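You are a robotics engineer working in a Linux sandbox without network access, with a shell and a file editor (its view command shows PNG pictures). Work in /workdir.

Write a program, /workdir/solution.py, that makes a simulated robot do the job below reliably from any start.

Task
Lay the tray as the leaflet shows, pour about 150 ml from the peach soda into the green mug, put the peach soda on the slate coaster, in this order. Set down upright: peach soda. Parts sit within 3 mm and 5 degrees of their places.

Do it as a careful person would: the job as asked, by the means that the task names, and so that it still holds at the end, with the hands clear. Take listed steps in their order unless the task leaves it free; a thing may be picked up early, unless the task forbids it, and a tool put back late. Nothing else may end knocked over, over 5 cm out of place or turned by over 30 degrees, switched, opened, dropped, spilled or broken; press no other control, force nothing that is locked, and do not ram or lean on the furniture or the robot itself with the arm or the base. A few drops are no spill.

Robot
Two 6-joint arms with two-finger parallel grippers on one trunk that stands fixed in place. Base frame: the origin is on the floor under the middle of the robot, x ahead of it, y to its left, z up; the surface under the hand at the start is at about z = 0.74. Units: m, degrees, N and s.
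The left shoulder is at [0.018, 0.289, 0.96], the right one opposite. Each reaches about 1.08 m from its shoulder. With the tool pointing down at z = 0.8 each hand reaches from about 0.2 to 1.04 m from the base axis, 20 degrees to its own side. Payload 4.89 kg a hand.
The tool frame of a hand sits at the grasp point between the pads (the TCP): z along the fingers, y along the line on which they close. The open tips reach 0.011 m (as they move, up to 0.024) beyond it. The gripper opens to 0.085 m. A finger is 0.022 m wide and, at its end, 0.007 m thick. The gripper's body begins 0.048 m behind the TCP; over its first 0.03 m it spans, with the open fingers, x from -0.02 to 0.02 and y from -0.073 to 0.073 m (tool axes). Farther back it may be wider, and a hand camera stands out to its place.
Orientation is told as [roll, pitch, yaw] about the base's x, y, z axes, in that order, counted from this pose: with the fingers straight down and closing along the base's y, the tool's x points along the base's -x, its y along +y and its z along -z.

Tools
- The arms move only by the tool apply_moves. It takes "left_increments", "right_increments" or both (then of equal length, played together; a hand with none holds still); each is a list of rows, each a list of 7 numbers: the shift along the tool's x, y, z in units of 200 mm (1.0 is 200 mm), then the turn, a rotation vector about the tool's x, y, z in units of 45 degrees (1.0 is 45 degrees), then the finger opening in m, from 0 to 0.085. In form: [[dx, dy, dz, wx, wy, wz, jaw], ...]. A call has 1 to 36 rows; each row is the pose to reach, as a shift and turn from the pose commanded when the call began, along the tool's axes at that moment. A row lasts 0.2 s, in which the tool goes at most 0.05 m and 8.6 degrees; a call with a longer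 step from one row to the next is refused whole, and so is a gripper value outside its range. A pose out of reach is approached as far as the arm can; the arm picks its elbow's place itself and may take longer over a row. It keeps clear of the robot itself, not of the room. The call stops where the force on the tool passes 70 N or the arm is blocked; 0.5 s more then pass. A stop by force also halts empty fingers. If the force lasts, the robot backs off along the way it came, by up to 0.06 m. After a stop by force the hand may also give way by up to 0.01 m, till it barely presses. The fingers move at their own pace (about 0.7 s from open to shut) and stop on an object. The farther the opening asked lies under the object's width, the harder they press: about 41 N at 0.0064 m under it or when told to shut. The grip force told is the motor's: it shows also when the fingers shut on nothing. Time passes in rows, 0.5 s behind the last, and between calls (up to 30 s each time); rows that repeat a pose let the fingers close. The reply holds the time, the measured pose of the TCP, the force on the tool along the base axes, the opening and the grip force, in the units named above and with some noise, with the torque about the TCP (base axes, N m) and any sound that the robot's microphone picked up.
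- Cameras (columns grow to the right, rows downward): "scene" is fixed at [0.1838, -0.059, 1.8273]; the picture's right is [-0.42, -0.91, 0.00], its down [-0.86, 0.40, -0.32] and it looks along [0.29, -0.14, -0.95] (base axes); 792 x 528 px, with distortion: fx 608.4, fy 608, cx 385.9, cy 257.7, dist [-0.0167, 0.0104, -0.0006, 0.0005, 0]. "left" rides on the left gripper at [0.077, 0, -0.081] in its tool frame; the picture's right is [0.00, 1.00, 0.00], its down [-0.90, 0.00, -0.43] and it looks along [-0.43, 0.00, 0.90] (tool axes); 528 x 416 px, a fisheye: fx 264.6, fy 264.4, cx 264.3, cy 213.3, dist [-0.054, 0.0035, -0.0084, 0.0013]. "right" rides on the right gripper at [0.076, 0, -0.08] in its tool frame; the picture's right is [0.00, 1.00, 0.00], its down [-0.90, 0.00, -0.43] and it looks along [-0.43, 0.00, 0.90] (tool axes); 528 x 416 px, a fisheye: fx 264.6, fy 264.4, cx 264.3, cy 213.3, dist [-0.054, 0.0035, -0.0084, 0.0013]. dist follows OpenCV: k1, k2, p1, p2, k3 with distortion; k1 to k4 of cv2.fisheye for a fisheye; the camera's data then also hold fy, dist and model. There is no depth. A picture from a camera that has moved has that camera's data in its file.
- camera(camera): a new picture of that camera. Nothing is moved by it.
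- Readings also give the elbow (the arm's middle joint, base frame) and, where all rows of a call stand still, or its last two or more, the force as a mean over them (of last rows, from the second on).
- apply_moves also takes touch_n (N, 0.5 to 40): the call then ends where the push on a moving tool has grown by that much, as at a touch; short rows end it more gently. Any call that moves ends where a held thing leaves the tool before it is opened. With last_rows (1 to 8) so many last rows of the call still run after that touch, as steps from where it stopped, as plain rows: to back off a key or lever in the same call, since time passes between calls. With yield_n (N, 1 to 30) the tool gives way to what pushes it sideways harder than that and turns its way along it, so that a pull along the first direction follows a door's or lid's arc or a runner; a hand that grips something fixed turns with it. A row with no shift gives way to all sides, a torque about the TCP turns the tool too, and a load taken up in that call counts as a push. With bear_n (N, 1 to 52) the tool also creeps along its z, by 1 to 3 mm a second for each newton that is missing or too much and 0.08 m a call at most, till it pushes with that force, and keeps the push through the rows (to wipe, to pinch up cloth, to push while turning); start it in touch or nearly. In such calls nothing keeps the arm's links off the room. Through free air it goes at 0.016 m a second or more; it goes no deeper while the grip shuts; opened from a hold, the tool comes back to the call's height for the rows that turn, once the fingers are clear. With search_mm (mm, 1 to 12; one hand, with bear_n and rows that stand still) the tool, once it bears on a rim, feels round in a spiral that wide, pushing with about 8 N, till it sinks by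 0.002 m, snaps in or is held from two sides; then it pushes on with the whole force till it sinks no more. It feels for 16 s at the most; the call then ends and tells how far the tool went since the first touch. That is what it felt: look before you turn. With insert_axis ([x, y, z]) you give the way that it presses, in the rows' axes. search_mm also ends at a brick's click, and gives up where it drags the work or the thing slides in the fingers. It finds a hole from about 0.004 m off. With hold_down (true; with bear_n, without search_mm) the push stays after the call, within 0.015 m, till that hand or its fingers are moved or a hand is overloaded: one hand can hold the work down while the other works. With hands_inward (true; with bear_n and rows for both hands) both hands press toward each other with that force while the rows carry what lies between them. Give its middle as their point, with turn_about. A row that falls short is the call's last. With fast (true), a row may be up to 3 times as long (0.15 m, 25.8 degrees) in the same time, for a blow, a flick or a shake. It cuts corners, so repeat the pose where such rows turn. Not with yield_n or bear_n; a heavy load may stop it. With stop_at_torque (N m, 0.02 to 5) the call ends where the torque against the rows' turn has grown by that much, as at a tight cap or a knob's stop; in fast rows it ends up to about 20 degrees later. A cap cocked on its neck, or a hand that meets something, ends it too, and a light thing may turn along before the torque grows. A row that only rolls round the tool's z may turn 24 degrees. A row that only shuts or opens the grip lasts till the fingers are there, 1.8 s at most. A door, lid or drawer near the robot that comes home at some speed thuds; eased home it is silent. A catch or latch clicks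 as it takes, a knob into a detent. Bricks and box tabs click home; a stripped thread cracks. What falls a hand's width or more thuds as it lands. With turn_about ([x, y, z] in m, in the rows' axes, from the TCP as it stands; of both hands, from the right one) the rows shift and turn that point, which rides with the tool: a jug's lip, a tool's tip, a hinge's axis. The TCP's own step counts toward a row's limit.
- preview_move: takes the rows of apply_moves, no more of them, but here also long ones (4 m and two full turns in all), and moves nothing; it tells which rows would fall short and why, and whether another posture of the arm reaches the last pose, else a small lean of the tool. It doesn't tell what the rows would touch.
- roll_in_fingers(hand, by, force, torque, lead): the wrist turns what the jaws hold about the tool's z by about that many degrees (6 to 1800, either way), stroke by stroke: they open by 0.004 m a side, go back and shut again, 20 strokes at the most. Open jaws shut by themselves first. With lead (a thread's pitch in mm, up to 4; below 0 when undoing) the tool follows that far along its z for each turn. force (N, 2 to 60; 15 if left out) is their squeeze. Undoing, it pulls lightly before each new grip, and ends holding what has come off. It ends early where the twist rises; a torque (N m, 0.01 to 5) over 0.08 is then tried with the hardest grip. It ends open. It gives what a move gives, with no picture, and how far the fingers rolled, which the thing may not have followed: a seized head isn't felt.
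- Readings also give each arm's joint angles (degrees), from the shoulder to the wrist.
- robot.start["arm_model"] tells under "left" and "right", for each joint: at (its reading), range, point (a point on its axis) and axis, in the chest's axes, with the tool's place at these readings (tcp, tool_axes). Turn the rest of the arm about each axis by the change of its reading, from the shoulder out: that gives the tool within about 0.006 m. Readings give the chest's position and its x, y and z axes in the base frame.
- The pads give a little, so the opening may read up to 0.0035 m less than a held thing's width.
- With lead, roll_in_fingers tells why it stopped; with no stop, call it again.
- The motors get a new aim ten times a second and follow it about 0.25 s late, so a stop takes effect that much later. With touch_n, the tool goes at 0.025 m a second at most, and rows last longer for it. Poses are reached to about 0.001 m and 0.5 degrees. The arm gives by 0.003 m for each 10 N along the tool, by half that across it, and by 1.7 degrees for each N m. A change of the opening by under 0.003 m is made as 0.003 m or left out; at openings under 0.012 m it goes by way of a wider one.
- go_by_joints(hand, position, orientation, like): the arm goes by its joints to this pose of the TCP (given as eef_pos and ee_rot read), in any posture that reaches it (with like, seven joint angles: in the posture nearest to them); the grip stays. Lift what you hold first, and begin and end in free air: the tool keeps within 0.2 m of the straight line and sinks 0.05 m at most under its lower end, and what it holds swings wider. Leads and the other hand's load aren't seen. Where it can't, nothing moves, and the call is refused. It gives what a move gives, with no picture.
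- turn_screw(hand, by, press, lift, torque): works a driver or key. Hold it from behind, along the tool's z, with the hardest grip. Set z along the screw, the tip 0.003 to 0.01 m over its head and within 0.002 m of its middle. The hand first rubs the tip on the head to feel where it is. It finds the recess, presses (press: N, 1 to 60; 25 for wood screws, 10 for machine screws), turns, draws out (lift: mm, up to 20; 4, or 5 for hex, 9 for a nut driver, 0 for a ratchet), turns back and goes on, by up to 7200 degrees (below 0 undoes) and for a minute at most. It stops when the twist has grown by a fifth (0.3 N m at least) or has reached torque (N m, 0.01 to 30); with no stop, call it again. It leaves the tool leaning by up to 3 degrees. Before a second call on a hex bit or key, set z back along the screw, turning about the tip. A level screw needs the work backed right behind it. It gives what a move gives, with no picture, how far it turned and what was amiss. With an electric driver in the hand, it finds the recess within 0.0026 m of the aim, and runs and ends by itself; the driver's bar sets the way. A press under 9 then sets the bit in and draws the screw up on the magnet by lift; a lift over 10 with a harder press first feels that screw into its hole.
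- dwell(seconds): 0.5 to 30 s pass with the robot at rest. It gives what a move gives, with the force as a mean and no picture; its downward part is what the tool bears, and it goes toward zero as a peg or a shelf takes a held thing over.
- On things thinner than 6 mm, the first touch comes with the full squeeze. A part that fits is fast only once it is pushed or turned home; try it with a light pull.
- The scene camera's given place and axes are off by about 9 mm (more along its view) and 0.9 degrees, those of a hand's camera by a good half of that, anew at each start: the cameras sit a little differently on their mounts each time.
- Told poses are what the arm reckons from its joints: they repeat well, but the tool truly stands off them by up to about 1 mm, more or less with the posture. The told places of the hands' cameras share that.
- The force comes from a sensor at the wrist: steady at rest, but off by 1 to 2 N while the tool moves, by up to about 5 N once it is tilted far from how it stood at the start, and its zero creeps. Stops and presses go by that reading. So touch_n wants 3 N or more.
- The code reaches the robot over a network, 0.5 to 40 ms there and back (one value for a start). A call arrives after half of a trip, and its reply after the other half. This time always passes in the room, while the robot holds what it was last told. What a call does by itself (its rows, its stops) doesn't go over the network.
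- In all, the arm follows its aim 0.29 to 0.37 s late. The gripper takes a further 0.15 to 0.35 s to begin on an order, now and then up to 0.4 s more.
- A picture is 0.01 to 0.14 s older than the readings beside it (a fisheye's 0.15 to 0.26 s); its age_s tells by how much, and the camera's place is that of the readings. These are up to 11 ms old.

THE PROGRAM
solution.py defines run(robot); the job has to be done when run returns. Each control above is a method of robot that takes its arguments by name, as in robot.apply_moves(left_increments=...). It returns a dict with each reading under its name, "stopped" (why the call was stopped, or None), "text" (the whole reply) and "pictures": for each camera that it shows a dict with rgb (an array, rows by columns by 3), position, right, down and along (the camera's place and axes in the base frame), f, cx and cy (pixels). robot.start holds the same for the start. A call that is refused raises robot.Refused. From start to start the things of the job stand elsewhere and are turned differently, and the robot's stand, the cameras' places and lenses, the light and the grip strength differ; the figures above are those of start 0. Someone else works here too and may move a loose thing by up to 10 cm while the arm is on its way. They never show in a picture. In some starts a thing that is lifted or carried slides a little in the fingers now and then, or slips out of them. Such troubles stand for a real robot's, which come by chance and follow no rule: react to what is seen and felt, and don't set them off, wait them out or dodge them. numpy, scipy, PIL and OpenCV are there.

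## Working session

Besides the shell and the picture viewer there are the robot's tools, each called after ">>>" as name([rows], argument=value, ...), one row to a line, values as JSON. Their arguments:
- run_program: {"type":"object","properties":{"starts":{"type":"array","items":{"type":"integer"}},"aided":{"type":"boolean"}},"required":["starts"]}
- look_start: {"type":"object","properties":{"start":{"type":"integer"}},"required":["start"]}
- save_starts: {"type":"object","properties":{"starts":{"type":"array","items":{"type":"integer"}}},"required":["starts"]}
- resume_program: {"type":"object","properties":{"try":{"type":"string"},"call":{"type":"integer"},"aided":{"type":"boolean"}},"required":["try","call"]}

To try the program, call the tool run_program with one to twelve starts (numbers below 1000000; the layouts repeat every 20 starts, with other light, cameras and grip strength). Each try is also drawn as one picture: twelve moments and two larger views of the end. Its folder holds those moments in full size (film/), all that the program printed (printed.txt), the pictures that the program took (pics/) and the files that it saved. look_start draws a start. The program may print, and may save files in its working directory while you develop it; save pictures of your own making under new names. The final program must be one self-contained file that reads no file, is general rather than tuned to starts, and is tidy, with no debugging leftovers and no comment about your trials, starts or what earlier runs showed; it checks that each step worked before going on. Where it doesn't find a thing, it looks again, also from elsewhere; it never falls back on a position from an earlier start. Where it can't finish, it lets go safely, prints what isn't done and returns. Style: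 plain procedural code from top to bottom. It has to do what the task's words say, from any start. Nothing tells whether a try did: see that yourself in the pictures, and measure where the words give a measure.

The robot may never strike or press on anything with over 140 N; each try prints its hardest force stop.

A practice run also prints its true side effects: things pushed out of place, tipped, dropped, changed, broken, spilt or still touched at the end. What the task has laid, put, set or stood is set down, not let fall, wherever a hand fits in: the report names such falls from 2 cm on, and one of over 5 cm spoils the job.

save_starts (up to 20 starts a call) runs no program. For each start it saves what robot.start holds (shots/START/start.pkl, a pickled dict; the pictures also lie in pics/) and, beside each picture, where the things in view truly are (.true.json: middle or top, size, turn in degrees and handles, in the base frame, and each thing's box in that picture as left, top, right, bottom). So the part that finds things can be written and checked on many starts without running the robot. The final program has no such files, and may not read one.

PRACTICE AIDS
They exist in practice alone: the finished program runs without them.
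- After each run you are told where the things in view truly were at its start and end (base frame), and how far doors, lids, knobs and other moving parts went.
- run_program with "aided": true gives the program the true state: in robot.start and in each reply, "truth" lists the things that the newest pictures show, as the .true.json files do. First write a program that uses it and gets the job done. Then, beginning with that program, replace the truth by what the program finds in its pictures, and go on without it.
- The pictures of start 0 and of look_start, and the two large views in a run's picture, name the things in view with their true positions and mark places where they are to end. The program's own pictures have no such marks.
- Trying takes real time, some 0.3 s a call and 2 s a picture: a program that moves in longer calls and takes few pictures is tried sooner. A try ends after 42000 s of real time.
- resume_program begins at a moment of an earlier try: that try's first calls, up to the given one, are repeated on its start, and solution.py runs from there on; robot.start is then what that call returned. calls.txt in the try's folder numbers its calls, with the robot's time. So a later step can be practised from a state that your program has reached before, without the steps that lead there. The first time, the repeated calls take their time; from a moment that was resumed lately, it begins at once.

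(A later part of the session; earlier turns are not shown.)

```bash
cd /workdir/dev; ls; wc -l p*.py; diff bak9/p7_lay.py p7_lay.py
```

```text
a.png
b.png
bak1
bak2
bak3
bak4
bak5
bak6
bak7
bak8
bak9
build.sh
c.png
cal.pkl
cal0.pkl
cal0.py
chk.py
dropper.py
dry.py
e1.py
ed.py
fallen
foam.py
geo.py
hooks.py
lib.py
m0.png
m1.png
m2.png
m3.png
m4.png
meas0.py
mkstate.py
mont.py
mugs.pkl
o0
o1
p1_base.py
p2_cam.py
p3.bak
p3_edges.py
p4_find.py
p5_arm.py
p6_look.py
p7_lay.py
p8_pour.py
p9_run.py
pics.py
pm.py
sl.sh
slipdata.py
st.py
t1.py
t10.py
t11.py
t12.py
t13.py
t14.py
t15.py
t16.py
t17.py
t18.py
t19.py
t2.py
t20.py
t21.py
t22.py
t23.py
t24.py
t25.py
t26.py
t27.py
t28.py
t29.py
t3.py
t30.py
t31.py
t32.py
t33.py
t34.py
t35.py
t36.py
t37.py
t38.py
t39.py
t4.py
t40.py
t41.py
t42.py
t43.py
t5.py
t6.py
t7.py
t8.py
t9.py
t_cal.py
t_cal2.py
t_cal3.py
t_err.py
t_find.py
t_hand.py
t_leaf.py
t_lev.py
t_load.py
t_low.py
t_mug.py
t_out.py
t_plan.py
t_pour.py
t_surv.py
t_tune.py
walls.pkl
x1.py
x10.py
x11.py
x12.py
x13.py
x14.py
x15.py
x16.py
x17.py
x18.py
x2.py
x3.py
x4.py
x5.py
x6.py
x7.py
x8.py
x9.py
xdev.py
xlib.py
  193 p1_base.py
   67 p2_cam.py
  159 p3_edges.py
  355 p4_find.py
  203 p5_arm.py
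  150 p6_look.py
  695 p7_lay.py
  142 p8_pour.py
   42 p9_run.py
   13 pics.py
   11 pm.py
 2030 total
28a29
> STACKED_ON = {"mug": "left saucer", "pot": "right saucer", "lid": "right saucer"}
359a361,397
> def pushes(hand, name):
>     """Ways for shut fingers to meet an end of a lying stick and push on aslant, as (cost, hand, poses, sideways)."""
>     ends, options = shaft_of(name, state["things"][name])[[0, -1]], []
>     for end, other in (ends, ends[::-1]):
>         inward = bearing(other - end)
>         for side, out, yaw, lean in grid((-90, 90), (0.02, 0.027, 0.04), range(0, 360, 90), (0, 15, -15)):
>             along, aside = heading(inward + np.array([0, side]))
>             pose = facing_poses(hand, pose_at([*end[:2], TABLE + 0.0015], inward + yaw, lean)[None])[0]
>             axes = tool_axes(pose)
>             pose = shifted(pose, 0.004 * aside + 0.011 * abs(axes[2, 0]) * UP - fingertip(0.0) * axes[:, 2])
>             poses = np.array([shifted(pose, ahead * along + away * aside)
>                               for ahead, away in ((-0.017, 0.0), (-0.002, 0.0), (2.2 * out, out))])
>             cost = (awkwardness(hand, poses, 0.0, [name, "leaflet", "tray", "block"], 0.085 * UP).max()
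>                     + awkwardness(hand, (poses[1:2] + poses[2:]) / 2, 0.0, [name], 0.085 * UP)[0]
>                     + awkwardness(hand, poses[2:], 0.02, [name], 0.085 * UP)[0])
>             options.append((cost + abs(lean) / 5, hand, poses, aside))
>     return options
> 
> 
> def push_off_the_wall(name):
>     """Push one end of a stick that lies along a wall out to where the fingers fit round it."""
>     cost, hand, poses, aside = min(pushes("left", name) + pushes("right", name), key=lambda option: option[0])
>     if cost >= 100:
>         raise RuntimeError(f"the {name} lies where no hand can get at it")
>     park(OTHER[hand])
>     state["jaw"][hand] = 0.0
>     travel(hand, shifted(poses[0], 0.085 * UP), rest=3)
>     for away in np.arange(0.0, 0.008, 0.002):
>         start, *way = shifted(poses, away * aside)
>         move(hand, [shifted(start, 0.04 * UP), start], step=0.004, touch_n=3)
>         if measured(hand)[0][2] < start[2] + 0.003:
>             move(hand, way, step=0.004, touch_n=5)
>             break
>         go(hand, [shifted(start, 0.05 * UP)], step=0.02)
>     go(hand, [shifted(current_pose(hand), 0.085 * UP)], step=0.02)
> 
> 
369c407,418
<     if not options:
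---
>     if options:
>         _, hand, pose, end = min(options, key=lambda option: option[0])
>         park(OTHER[hand])
>         state["jaw"][hand] = grip.wide
>         travel(hand, shifted(pose, way_out(name, pose)))
>         if grasp(hand, name, grip, pose):
>             travel(hand, shifted(end, 0.03 * UP))
>             move(hand, [end], step=0.003, touch_n=3)
>             let_go(hand)
>     elif grip.stick and middle_of(name, state["things"][name])[2] < TABLE + TRAY_FLOOR + 0.002:
>         push_off_the_wall(name)
>     else:
371,379c420,421
<     _, hand, pose, end = min(options, key=lambda option: option[0])
<     park(OTHER[hand])
<     state["jaw"][hand] = grip.wide
<     travel(hand, shifted(pose, way_out(name, pose)))
<     if grasp(hand, name, grip, pose):
<         travel(hand, shifted(end, 0.03 * UP))
<         move(hand, [end], step=0.003, touch_n=3)
<         let_go(hand)
<     find_fallen(hand, name, state["things"][name][0])
---
>     point = state["things"][name][0]
>     find_fallen(nearer_hand(point), name, point)
420c462,467
<     (point, axes), share = fit_outline(OUTLINES[kind_of(name)], place, [view], freedom, (12, 5, 2.5), pinch)
---
>     (point, axes), share = place, 0.0
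>     for drop in np.outer(np.arange(0.0, 0.03, 0.007), UP):
>         guess = place[0] - drop, place[1]
>         trial = fit_outline(OUTLINES[kind_of(name)], guess, [view], freedom, (12, 5, 2.5), pinch - drop)
>         if trial[1] > 1.4 * share:
>             (point, axes), share = trial
550,551c597,600
<     off = norm(np.r_[middle_of(name, place)[:2], place[0][2]]) / (0.005 if name == "bottle" else 0.003)
<     return max(off, turned / 5, tilt_of(place) / 7)
---
>     off = norm(np.r_[middle_of(name, place)[:2], place[0][2]])
>     if name in STACKED_ON:
>         off = max(off, norm((things[name][0] - goal_of(STACKED_ON[name])[0])[:2]))
>     return max(off / (0.005 if name == "bottle" else 0.003), turned / 5, tilt_of(place) / 7)
616,617c665,666
<     """Take a thing to its place, and again where it does not sit well."""
<     for allowed in (0.42 if name in RECESSES else 0.6, 0.7, 0.85, 1.0):
---
>     """Take a thing to its place, and again where it does not sit well. What carries other parts has to sit best."""
>     for allowed in np.linspace({"saucer": 0.42, "mug": 0.5, "pot": 0.5}.get(kind_of(name), 0.6), 1.0, 4):
627c676
< def review(allowed):
---
> def review(wanted):
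629c678
<     for _ in range(8):
---
>     for allowed in np.linspace(wanted, 1.0, 8):
```

```bash
cd /workdir/dev; sed -n 1,430p p7_lay.py
```

```text
# ---------------------------------------------------------------- choosing a grip

# For each kind: its width in the jaws; the openings before and in the grip; the height of the pinch on
# it and the pinch's distance from the fingertips; how deep it sinks into its seat, and how much of that
# may seem to be missing; the hand's yaws relative to it; the turns that make no difference to it; the
# leans of the hand to choose from; whether it is a stick.
Grip = namedtuple("Grip", "width wide tight height depth seat play yaws turns leans stick", defaults=[False])
ALL_ROUND, FROM_ABOVE, STEEP_LEAN = tuple(range(0, 360, 15)), (0, 15, 30), 33
GRIPS = {"saucer": Grip(0.078, WIDE, 0.073, 0.012, 0.006, 0.005, 0.002, ALL_ROUND, ALL_ROUND, (0, 15)),
         "mug": Grip(0.0735, WIDE, 0.067, 0.078, 0.018, 0.012, 0.005, (165, 180, 195), (0,), FROM_ABOVE),
         "pot": Grip(0.062, WIDE, 0.056, 0.037, 0.015, 0.012, 0.005, ALL_ROUND, ALL_ROUND, FROM_ABOVE),
         "lime": Grip(0.0067, 0.035, 0.0063, 0.014, 0.009, 0.024, 0.006, (0, 180), (0, 180), FROM_ABOVE),
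         "lid": Grip(0.016, 0.045, 0.011, 0.025, 0.008, 0.008, 0.005, ALL_ROUND, ALL_ROUND, (0, 15)),
         "straw": Grip(0.008, 0.035, 0.003, 0.147, 0.018, 0.026, 0.012, ALL_ROUND, ALL_ROUND, FROM_ABOVE, True),
         "stirrer": Grip(0.018, 0.04, 0.013, 0.132, 0.015, 0.026, 0.012, ALL_ROUND, ALL_ROUND, FROM_ABOVE, True),
         "pick": Grip(0.015, 0.04, 0.010, 0.084, 0.012, 0.026, 0.012, ALL_ROUND, ALL_ROUND, FROM_ABOVE, True),
         "bottle": Grip(0.0575, WIDE, 0.051, 0.088, 0.015, 0.0, 0.015, ALL_ROUND, ALL_ROUND, (65,))}
SHAFT_GRIP = GRIPS["straw"]._replace(wide=0.03)
# A mug on its side is first stood on its saucer anyhow. A lime on its face is pinched by its edge.
LYING_MUG_GRIP = GRIPS["mug"]._replace(tight=0.06, height=0.075, depth=0.01, turns=ALL_ROUND, leans=(45, 35),
                                       yaws=[yaw for yaw in ALL_ROUND if abs(wrap(yaw, 180)) <= 60])
FLAT_LIME_GRIP = Grip(0.048, 0.064, 0.047, -0.019, -0.01, 0.024, 0.006, (90, 270), (0, 180), (35,))
ROLLED_LIME_GRIP = GRIPS["lime"]._replace(leans=sorted(range(-60, 61, 15), key=abs))
# Lean and yaw, in a lying stick's axes, of the grips from which the hand can stand it up.
LYING_GRIPS = ((45, [0]), (55, [0]), (65, [0]), (75, [0]), (-65, [180]), (-75, [180]))
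BASES = {"mug": ("left saucer", SAUCER_FLOOR * UP), "pot": ("right saucer", SAUCER_FLOOR * UP),
         "lime": ("mug", MUG_RIM * X + MUG_HEIGHT * UP), "lid": ("pot", (POT_HEIGHT - LID_PLUG) * UP),
         "bottle": ("coaster", COASTER_HEIGHT * UP)}
STACKED_ON = {"mug": "left saucer", "pot": "right saucer", "lid": "right saucer"}


def grip_of(name):
    """How a thing is gripped, given how it stands or lies."""
    place = state["things"][name]
    if name == "lime" and tilt_of(place) > 8:
        return FLAT_LIME_GRIP if abs(place[1][2, 1]) > 0.7 else ROLLED_LIME_GRIP
    return LYING_MUG_GRIP if name == "mug" and is_lying(place) else GRIPS[kind_of(name)]


def goal_of(name):
    """The place where a thing is to end."""
    things = state["things"]
    tray = things["tray"]
    if name in RECESSES:
        return combined(tray, (np.r_[RECESSES[name], RECESS_FLOOR], np.eye(3)))
    if name in SOCKETS:
        return combined(tray, (np.r_[SOCKETS[name], SOCKET_FLOOR], np.eye(3)))
    base, offset = BASES[name]
    point = (things[base][0] + goal_of(base)[0]) / 2 if base in RECESSES else things[base][0]
    return point + tray[1] @ offset, tray[1] @ turn(UP, 90.0 * (name == "mug"))


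def grip_poses(hand, grip, place, yaws, lean):
    """Poses in which a hand grips a thing at a place, for yaws and a lean counted in the thing's own axes.

    A lying stick is pinched with the pads' lower corners.
    """
    point, axes = place
    pinch = point + (grip.height + 0.008 * abs(np.sin(np.radians(lean))) * (grip.depth < 0.01)) * axes[:, 2]
    if tilt_of(place) < 8:
        axes = turn(UP, bearing(axes[:, 0]))
    tools = axes @ turn(UP, yaws) @ turn(Y, -lean) @ FINGERS_DOWN
    down = axes[:, 0] @ tools[0]
    corner = 0.011 * np.sign(down[0].round(3)) * X - grip.width / 2 * down
    from_tip = corner if grip.stick and is_lying(place) else -grip.depth * UP
    return facing_poses(hand, np.array([pose_of(pinch - tool @ (fingertip(grip.width) * UP + from_tip), tool)
                                        for tool in tools]))


def way_out(name, poses):
    """The shift that takes open fingers well clear of a thing."""
    return 0.125 * UP - 0.03 * tool_axes(poses)[..., 2] if name == "bottle" else 0.085 * UP


def seats_of(name, poses):
    """A thing itself and what it sits on: the fingers clear these by the way it is gripped."""
    seats = {"mug": ["left saucer"], "pot": ["right saucer"], "lime": ["dish", "mug"], "lid": ["pot"]}.get(name, [])
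    tops = [state["things"][seat][0][2] + POSTS[kind_of(seat)][0][3] for seat in seats]
    return name, *(seat for seat, top in zip(seats, tops) if poses[:, 2].max() > top)


def grip_costs(hand, name, poses):
    return awkwardness(hand, poses, grip_of(name).wide, seats_of(name, poses), way_out(name, poses))


def slant_costs(poses):
    """To keep off the table, the fingers have to come from above and close about level."""
    _, askew, upward = tool_axes(poses)[:, 2].T
    return np.interp(np.abs(askew), [0.25, 0.42, 0.43], [0, 10, 100]) + 100 * (upward > -0.4)


def plan_grip(name, place, blocked=()):
    """The cost, hand, lean and yaw that suit best both to take a thing and to set it down."""
    grip, options = grip_of(name), []
    ways = LYING_GRIPS if grip.stick and is_lying(place) else [(lean, grip.yaws) for lean in grip.leans]
    for hand in HANDS:
        for lean, yaws in ways:
            poses = grip_poses(hand, grip, place, yaws, lean)
            setting = grip_costs(hand, name, grip_poses(hand, grip, goal_of(name), ALL_ROUND, lean))
            for yaw, pose, cost in zip(yaws, poses, grip_costs(hand, name, poses) + slant_costs(poses)):
                cost += min(setting[(yaw + spin) % 360 // 15] for spin in grip.turns)
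                cost += 10 * sum(abs(wrap(pose[3] - bad[3], 180)) + 2 * abs(pose[4] - bad[4]) < 35 for bad in blocked)
                cost += 0.12 * abs(abs(lean) - ways[0][0]) + 4 * (name == "bottle" and hand == "left")
                options.append((cost, hand, lean, yaw))
    return min(options)


# ---------------------------------------------------------------- finding what has fallen

def middle_of(name, place):
    """The middle of a stick or of the lying mug; the origin of any other thing."""
    length = MUG_HEIGHT if name == "mug" and is_lying(place) else STICK_LENGTH.get(name, 0.0)
    return place[0] + length / 2 * place[1][:, 2]


def laid_down(name, middle, along):
    """The place of a lying stick, with its x downward."""
    left = unit(np.cross(UP, along))
    return middle - STICK_LENGTH[name] / 2 * along, np.stack([np.cross(left, along), left, along], 1)


def shaft_of(name, place):
    return np.linspace(place[0], 2 * middle_of(name, place) - place[0])


def lies_on_table(name, place):
    return middle_of(name, place)[2] < TABLE + 0.0105


def stripe_ends_with(shaft, views):
    """Whether a steel stripe shows along a shaft and, unlike the edge of a table, does not run on beyond it."""
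    beyond = 1.05 * (shaft[-1] - shaft[0])
    return colour_share(views, "steel", np.stack([shaft, shaft + beyond, shaft - beyond])) @ [1, -1.5, -1.5] > 0.18


def toppled_guesses(name, views, middle, span):
    """Places where the colours in the views suit the mug on its side or the lime on its face."""
    guesses = []
    for level in (TABLE, TABLE + TRAY_FLOOR):
        for _, (point, _) in likely_places(f"lying {name}", views, level, middle, span, count=2):
            if name == "lime":
                guesses.append(with_slit((point + 0.0035 * UP, turn(X, 90)), views))
            else:
                guesses += [(point + 0.035 * UP - MUG_HEIGHT / 2 * axes[:, 2], axes)
                            for axes in turn(UP, np.arange(0, 360, 20.0)) @ turn(Y, -84)]
    return guesses


def fallen_guesses(name, views, middle, span):
    """Places where the colours in the views suit a thing that has fallen on the table or the tray."""
    guesses = toppled_guesses(name, views, middle, span) if f"lying {name}" in LOOKS else []
    for level in TABLE + LIME_RADIUS * (name == "lime") + np.array([0.0, TRAY_FLOOR, TRAY_WALL]):
        for _, (point, axes) in likely_places(kind_of(name), views, level, middle, span, count=3):
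            if name == "pick":
                guesses += [laid_down(name, point + 0.005 * UP - 0.038 * along, along)
                            for along in heading(bearing(axes[:, 0]) + np.arange(0, 360, 20))]
            elif name in STICK_LENGTH:
                guesses.append(laid_down(name, point + 0.005 * UP, axes[:, 0]))
            else:
                guesses.append(with_handle((point, axes), views)[0] if name == "mug" else (point, axes))
    return [guess for guess in guesses if is_free(name, guess)]


def fit_fallen(name, guess, views):
    """Fit a thing's outline at any height and slope. Returns the place and how well it fits."""
    if name in STICK_LENGTH and not is_lying(guess):
        return refined(name, guess, views)
    outline = OUTLINES[kind_of(name)]
    place, share = fit_outline(outline, guess, views, ANY_WAY, (9, 6, 4, 2.5), middle_of(name, guess))
    if name in STICK_LENGTH:
        middle, along = middle_of(name, place), place[1][:, 2]
        place = laid_down(name, middle, along)
        if lies_on_table(name, place):
            slope = (GRIPS[name].width / 2 - STICK_RADIUS) / GRIPS[name].height
            middle = np.r_[middle[:2], TABLE + STICK_RADIUS + slope * STICK_LENGTH[name] / 2]
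            place, share = refined(name, laid_down(name, middle, unit(heading(bearing(along)) + slope * UP)), views)
        shaft = shaft_of(name, place)
        share *= shaft[:, 2].min() > TABLE - 0.002
        share *= name != "straw" or stripe_ends_with(shaft, views)
    elif tilt_of(place) < 8:
        upright = place[0], turn(UP, bearing(place[1][:, 0]))
        place, share = fit_outline(outline, upright, views, ON_TABLE + np.diag([0, 0, 0.005, 0, 0, 0]))
    elif name == "mug":
        rolled = fit_outline(outline, with_handle(place, views)[0], views, ANY_WAY, (5, 2.5))
        place, share = rolled if rolled[1] > share - 0.08 else (place, share - 0.08)
    return place, share * is_free(name, (middle_of(name, place), place[1]))


def best_fallen(name, guesses, views, least):
    fits = sorted([fit_fallen(name, guess, views) for guess in guesses], key=lambda fit: -fit[1])
    return fits[0][0] if fits[0][1] > least else None


def views_round(point):
    """Views of a point from three sides, taken by the nearer hand."""
    hand = nearer_hand(point)
    return [look_down(hand, point - 0.035 * heading(yaw), yaw=yaw)
            for yaw in arm_heading(hand, point) + np.array([-115, 0, 115])]


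def find_fallen(hand, name, left_at):
    """Find a thing that has left a hand at a point, however it lies now."""
    things = state["things"]
    known = [things.pop(name), goal_of(name)]

    def found(seen):
        place = best_fallen(name, known + fallen_guesses(name, seen[-1:], *WHOLE_TABLE), seen[-1:], 0.5)
        if place:
            middle = middle_of(name, place)
            views = views_round(middle)
            place = best_fallen(name, [place, *known, *fallen_guesses(name, views, middle[:2], 0.2)], views, 0.56)
        if place and name == "lime" and min(norm(place[0] - point) for point, _ in known) > 0.01:
            place = with_slit(place, views)
        if place:
            things[name] = place
        return bool(place)

    look_around(name, found, [look_down(hand, left_at)])
    if name == "straw" and is_lying(things[name]):
        both_ways = things[name], laid_down(name, middle_of(name, things[name]), -things[name][1][:, 2])
        things[name] = min(both_ways, key=lambda place: norm(place[0] - left_at))


# ---------------------------------------------------------------- taking

def follow_block(views):
    """Refine the block's place, and with it the places of the sticks in it."""
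    things = state["things"]
    block, share = fit_outline(block_outline, things["block"], views, ON_TABLE / 5)
    if share > 0.5:
        for name in set(STICK_LENGTH) - set(state["taken"]):
            things[name] = combined(block, relative(things["block"], things[name]))
        things["block"] = block


def close_in(name, blocked):
    """Bring a hand up to a thing till two views in a row show it there. Returns the hand and its grip pose."""
    things = state["things"]
    for attempt in range(6):
        cost, hand, lean, yaw = plan_grip(name, things[name], blocked)
        grip, lying = grip_of(name), is_lying(things[name])
        if lying and (cost > (99 if attempt else 15) or (grip.stick and not lies_on_table(name, things[name]))):
            lay_in_the_open(name)
            continue
        if cost >= 100:
            raise RuntimeError(f"no hand can bring the {name} to its place")
        park(OTHER[hand])
        state["jaw"][hand], planned = grip.wide, things[name][0]
        pose = grip_poses(hand, grip, things[name], [yaw], lean)[0]
        travel(hand, shifted(pose, way_out(name, pose)), rest=3)
        for nearer in (True, False):
            views = [take_view(hand)]
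            if name in STICK_LENGTH and name not in state["taken"]:
                follow_block(views)
            if not still_there(name, views, 0.3 if lying else 0.55):
                if name in state["taken"]:
                    find_fallen(hand, name, planned)
                else:
                    find_again(hand, name, views)
                break
            if norm(things[name][0] - planned) > 0.02:
                break
            pose = grip_poses(hand, grip, things[name], [yaw], lean)[0]
            if not nearer:
                return hand, pose
            go(hand, [shifted(pose, way_out(name, pose) * 0.6)], rest=3)
    raise RuntimeError(f"the {name} could not be seen from close by")


def between_pads(hand, name):
    """A thing's place in the tool's axes once the pads have centred it."""
    point, axes = relative(measured(hand), state["things"][name])
    height, flat = grip_of(name).height, np.array([1.0, 0.0, 1.0])
    up = unit(axes[:, 2] * flat)
    left = unit(np.cross(up, axes[:, 0] if name in ("mug", "lime") else np.cross(Y, up)))
    return (point + height * axes[:, 2]) * flat - height * up, np.stack([np.cross(left, up), left, up], 1)


def is_holding(hand):
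    """Whether the jaws press on something of the width that they were shut for."""
    return reading(hand, "grip_force") > 0.6 and abs(reading(hand, "opening") - state["width"][hand]) < 0.0045


def squeeze(hand, name, grip):
    """Shut the jaws on a thing. The lime's grip is so light that the jaws may stop short of it at first."""
    set_jaw(hand, grip.tight)
    for _ in range(12):
        if name != "lime" or reading(hand, "grip_force") > 1.4:
            return
        set_jaw(hand, grip.width + 0.007)
        set_jaw(hand, grip.tight)


def grasp(hand, name, grip, pose):
    """Feel down to a grip pose, shut the jaws and lift. Returns whether the hand has got the thing."""
    state["width"][hand] = grip.width
    for _ in range(2):
        touched = move(hand, [shifted(pose, way_out(name, pose) / 2), pose], step=0.005, touch_n=6)
        short = measured(hand)[0][2] - pose[2]
        if not touched or short < 0.003:
            go(hand, [shifted(pose, (short + 0.001) * UP) if touched else pose], rest=1)
            squeeze(hand, name, grip)
            break
    if is_holding(hand):
        state["load"][hand] = name, between_pads(hand, name)
        if name not in state["taken"]:
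            state["vacated"].append(state["things"][name][0])
        state["taken"][name] = pose
        go(hand, [shifted(pose, (0.02 + grip.seat) * UP)], step=0.012)
        return True
    set_jaw(hand, grip.wide)
    go(hand, [shifted(pose, way_out(name, pose))], step=0.02)
    return False


def take(name):
    """Grip a thing and lift it clear. Returns the hand that holds it."""
    blocked = []
    for _ in range(4):
        hand, pose = close_in(name, blocked)
        if grasp(hand, name, grip_of(name), pose):
            return hand
        blocked.append(pose)
    raise RuntimeError(f"the {name} could not be gripped")


def side_pinches(hand, name, grip, place):
    """Poses in which a hand can pick a lying thing up just to move it, and their costs."""
    leans = [(yaw, sign * lean) for lean in range(45, 136, 15) for sign, yaw in ((1, 0), (-1, 180))]
    if name == "lime":
        ways = [(grip._replace(height=-0.008, depth=0.003), (place[0], place[1] @ roll), grip.yaws, 90)
                for roll in turn(Y, np.arange(0, 360, 20))]
    elif name == "mug":
        ways = [(grip, place, yaw + np.arange(-60, 61, 15) if abs(lean) > 45 else grip.yaws, lean)
                for yaw, lean in leans]
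    else:
        ways = [(grip._replace(height=height), place, [yaw], lean)
                for height in np.arange(0.008, GRIPS[name].height - 0.025, 0.005) for yaw, lean in leans]
    poses = np.concatenate([grip_poses(hand, *way) for way in ways])
    costs = [awkwardness(hand, poses, jaw, [name], way_out(name, poses)) for jaw in (grip.width + 0.004, grip.wide)]
    return poses, np.max(costs, 0) + slant_costs(poses) + 60 * norm(poses[:, :2] - middle_of(name, place)[:2])


def open_places(name):
    """Level places for a lying thing about the spots from which things were taken, the handiest first."""
    axes, posts = state["things"][name][1], posts_in_room([name])

    def room(points):
        return (cdist(points[:, :2], posts[:, :2]) - posts[:, 3]).min(1)

    own, level = (axes[:, 1], UP) if name == "lime" else (axes[:, 2], X + Y)
    axes = Rotation.from_rotvec(np.cross(own, unit(own * level))).as_matrix() @ axes
    height, needed = {"lime": (0.0035, 0.045), "mug": (0.036, 0.065)}.get(name, (STICK_RADIUS, 0.025))
    rings = [np.r_[point[:2], TABLE + height] + ring(0.025, 0) for point in state["vacated"]]
    places = [(spots[np.argmax(room(spots))] - middle_of(name, (np.zeros(3), turned)), turned)
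              for spots in rings for turned in turn(UP, np.arange(0, 360, 30)) @ axes]
    return sorted((place for place in places if room(shaft_of(name, place)).min() > needed),
                  key=lambda place: plan_grip(name, place)[0])


def pushes(hand, name):
    """Ways for shut fingers to meet an end of a lying stick and push on aslant, as (cost, hand, poses, sideways)."""
    ends, options = shaft_of(name, state["things"][name])[[0, -1]], []
    for end, other in (ends, ends[::-1]):
        inward = bearing(other - end)
        for side, out, yaw, lean in grid((-90, 90), (0.02, 0.027, 0.04), range(0, 360, 90), (0, 15, -15)):
            along, aside = heading(inward + np.array([0, side]))
            pose = facing_poses(hand, pose_at([*end[:2], TABLE + 0.0015], inward + yaw, lean)[None])[0]
            axes = tool_axes(pose)
            pose = shifted(pose, 0.004 * aside + 0.011 * abs(axes[2, 0]) * UP - fingertip(0.0) * axes[:, 2])
            poses = np.array([shifted(pose, ahead * along + away * aside)
                              for ahead, away in ((-0.017, 0.0), (-0.002, 0.0), (2.2 * out, out))])
            cost = (awkwardness(hand, poses, 0.0, [name, "leaflet", "tray", "block"], 0.085 * UP).max()
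                    + awkwardness(hand, (poses[1:2] + poses[2:]) / 2, 0.0, [name], 0.085 * UP)[0]
                    + awkwardness(hand, poses[2:], 0.02, [name], 0.085 * UP)[0])
            options.append((cost + abs(lean) / 5, hand, poses, aside))
    return options


def push_off_the_wall(name):
    """Push one end of a stick that lies along a wall out to where the fingers fit round it."""
    cost, hand, poses, aside = min(pushes("left", name) + pushes("right", name), key=lambda option: option[0])
    if cost >= 100:
        raise RuntimeError(f"the {name} lies where no hand can get at it")
    park(OTHER[hand])
    state["jaw"][hand] = 0.0
    travel(hand, shifted(poses[0], 0.085 * UP), rest=3)
    for away in np.arange(0.0, 0.008, 0.002):
        start, *way = shifted(poses, away * aside)
        move(hand, [shifted(start, 0.04 * UP), start], step=0.004, touch_n=3)
        if measured(hand)[0][2] < start[2] + 0.003:
            move(hand, way, step=0.004, touch_n=5)
            break
        go(hand, [shifted(start, 0.05 * UP)], step=0.02)
    go(hand, [shifted(current_pose(hand), 0.085 * UP)], step=0.02)


def lay_in_the_open(name):
    """Move a lying thing to where a hand has room to take it and stand it up."""
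    grip, options = SHAFT_GRIP if name in STICK_LENGTH else grip_of(name), []
    here = {hand: side_pinches(hand, name, grip, state["things"][name]) for hand in HANDS}
    for place in open_places(name)[:8]:
        for hand, (poses, costs) in here.items():
            ends, end_costs = side_pinches(hand, name, grip, place)
            options += [(cost, hand, pose, end)
                        for cost, pose, end in zip(costs + end_costs, poses, ends) if cost < 100]
    if options:
        _, hand, pose, end = min(options, key=lambda option: option[0])
        park(OTHER[hand])
        state["jaw"][hand] = grip.wide
        travel(hand, shifted(pose, way_out(name, pose)))
        if grasp(hand, name, grip, pose):
            travel(hand, shifted(end, 0.03 * UP))
            move(hand, [end], step=0.003, touch_n=3)
            let_go(hand)
    elif grip.stick and middle_of(name, state["things"][name])[2] < TABLE + TRAY_FLOOR + 0.002:
        push_off_the_wall(name)
    else:
        raise RuntimeError(f"the {name} lies where no hand can take it")
    point = state["things"][name][0]
    find_fallen(nearer_hand(point), name, point)


def band_slide(view, place):
    """Roughly how far the held bottle's red band shows below where it is expected."""
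    slides = np.arange(-0.01, 0.07, 0.002)
    band = near_edge((camera_pose(view)[0] - place[0]) @ place[1], BOTTLE_RADIUS, 0.0885, UP, ANY, 35)[:, 0]
    colours = sample(view["image"], project(view, place[0] + (band - slides[:, None, None] * UP) @ place[1].T))
    redness = np.clip(colours @ RED / (colours @ LIGHT + 0.05), 0, 0.4).mean(1)
    return slides[np.argmax(np.convolve(redness, np.ones(7), "same"))]
```

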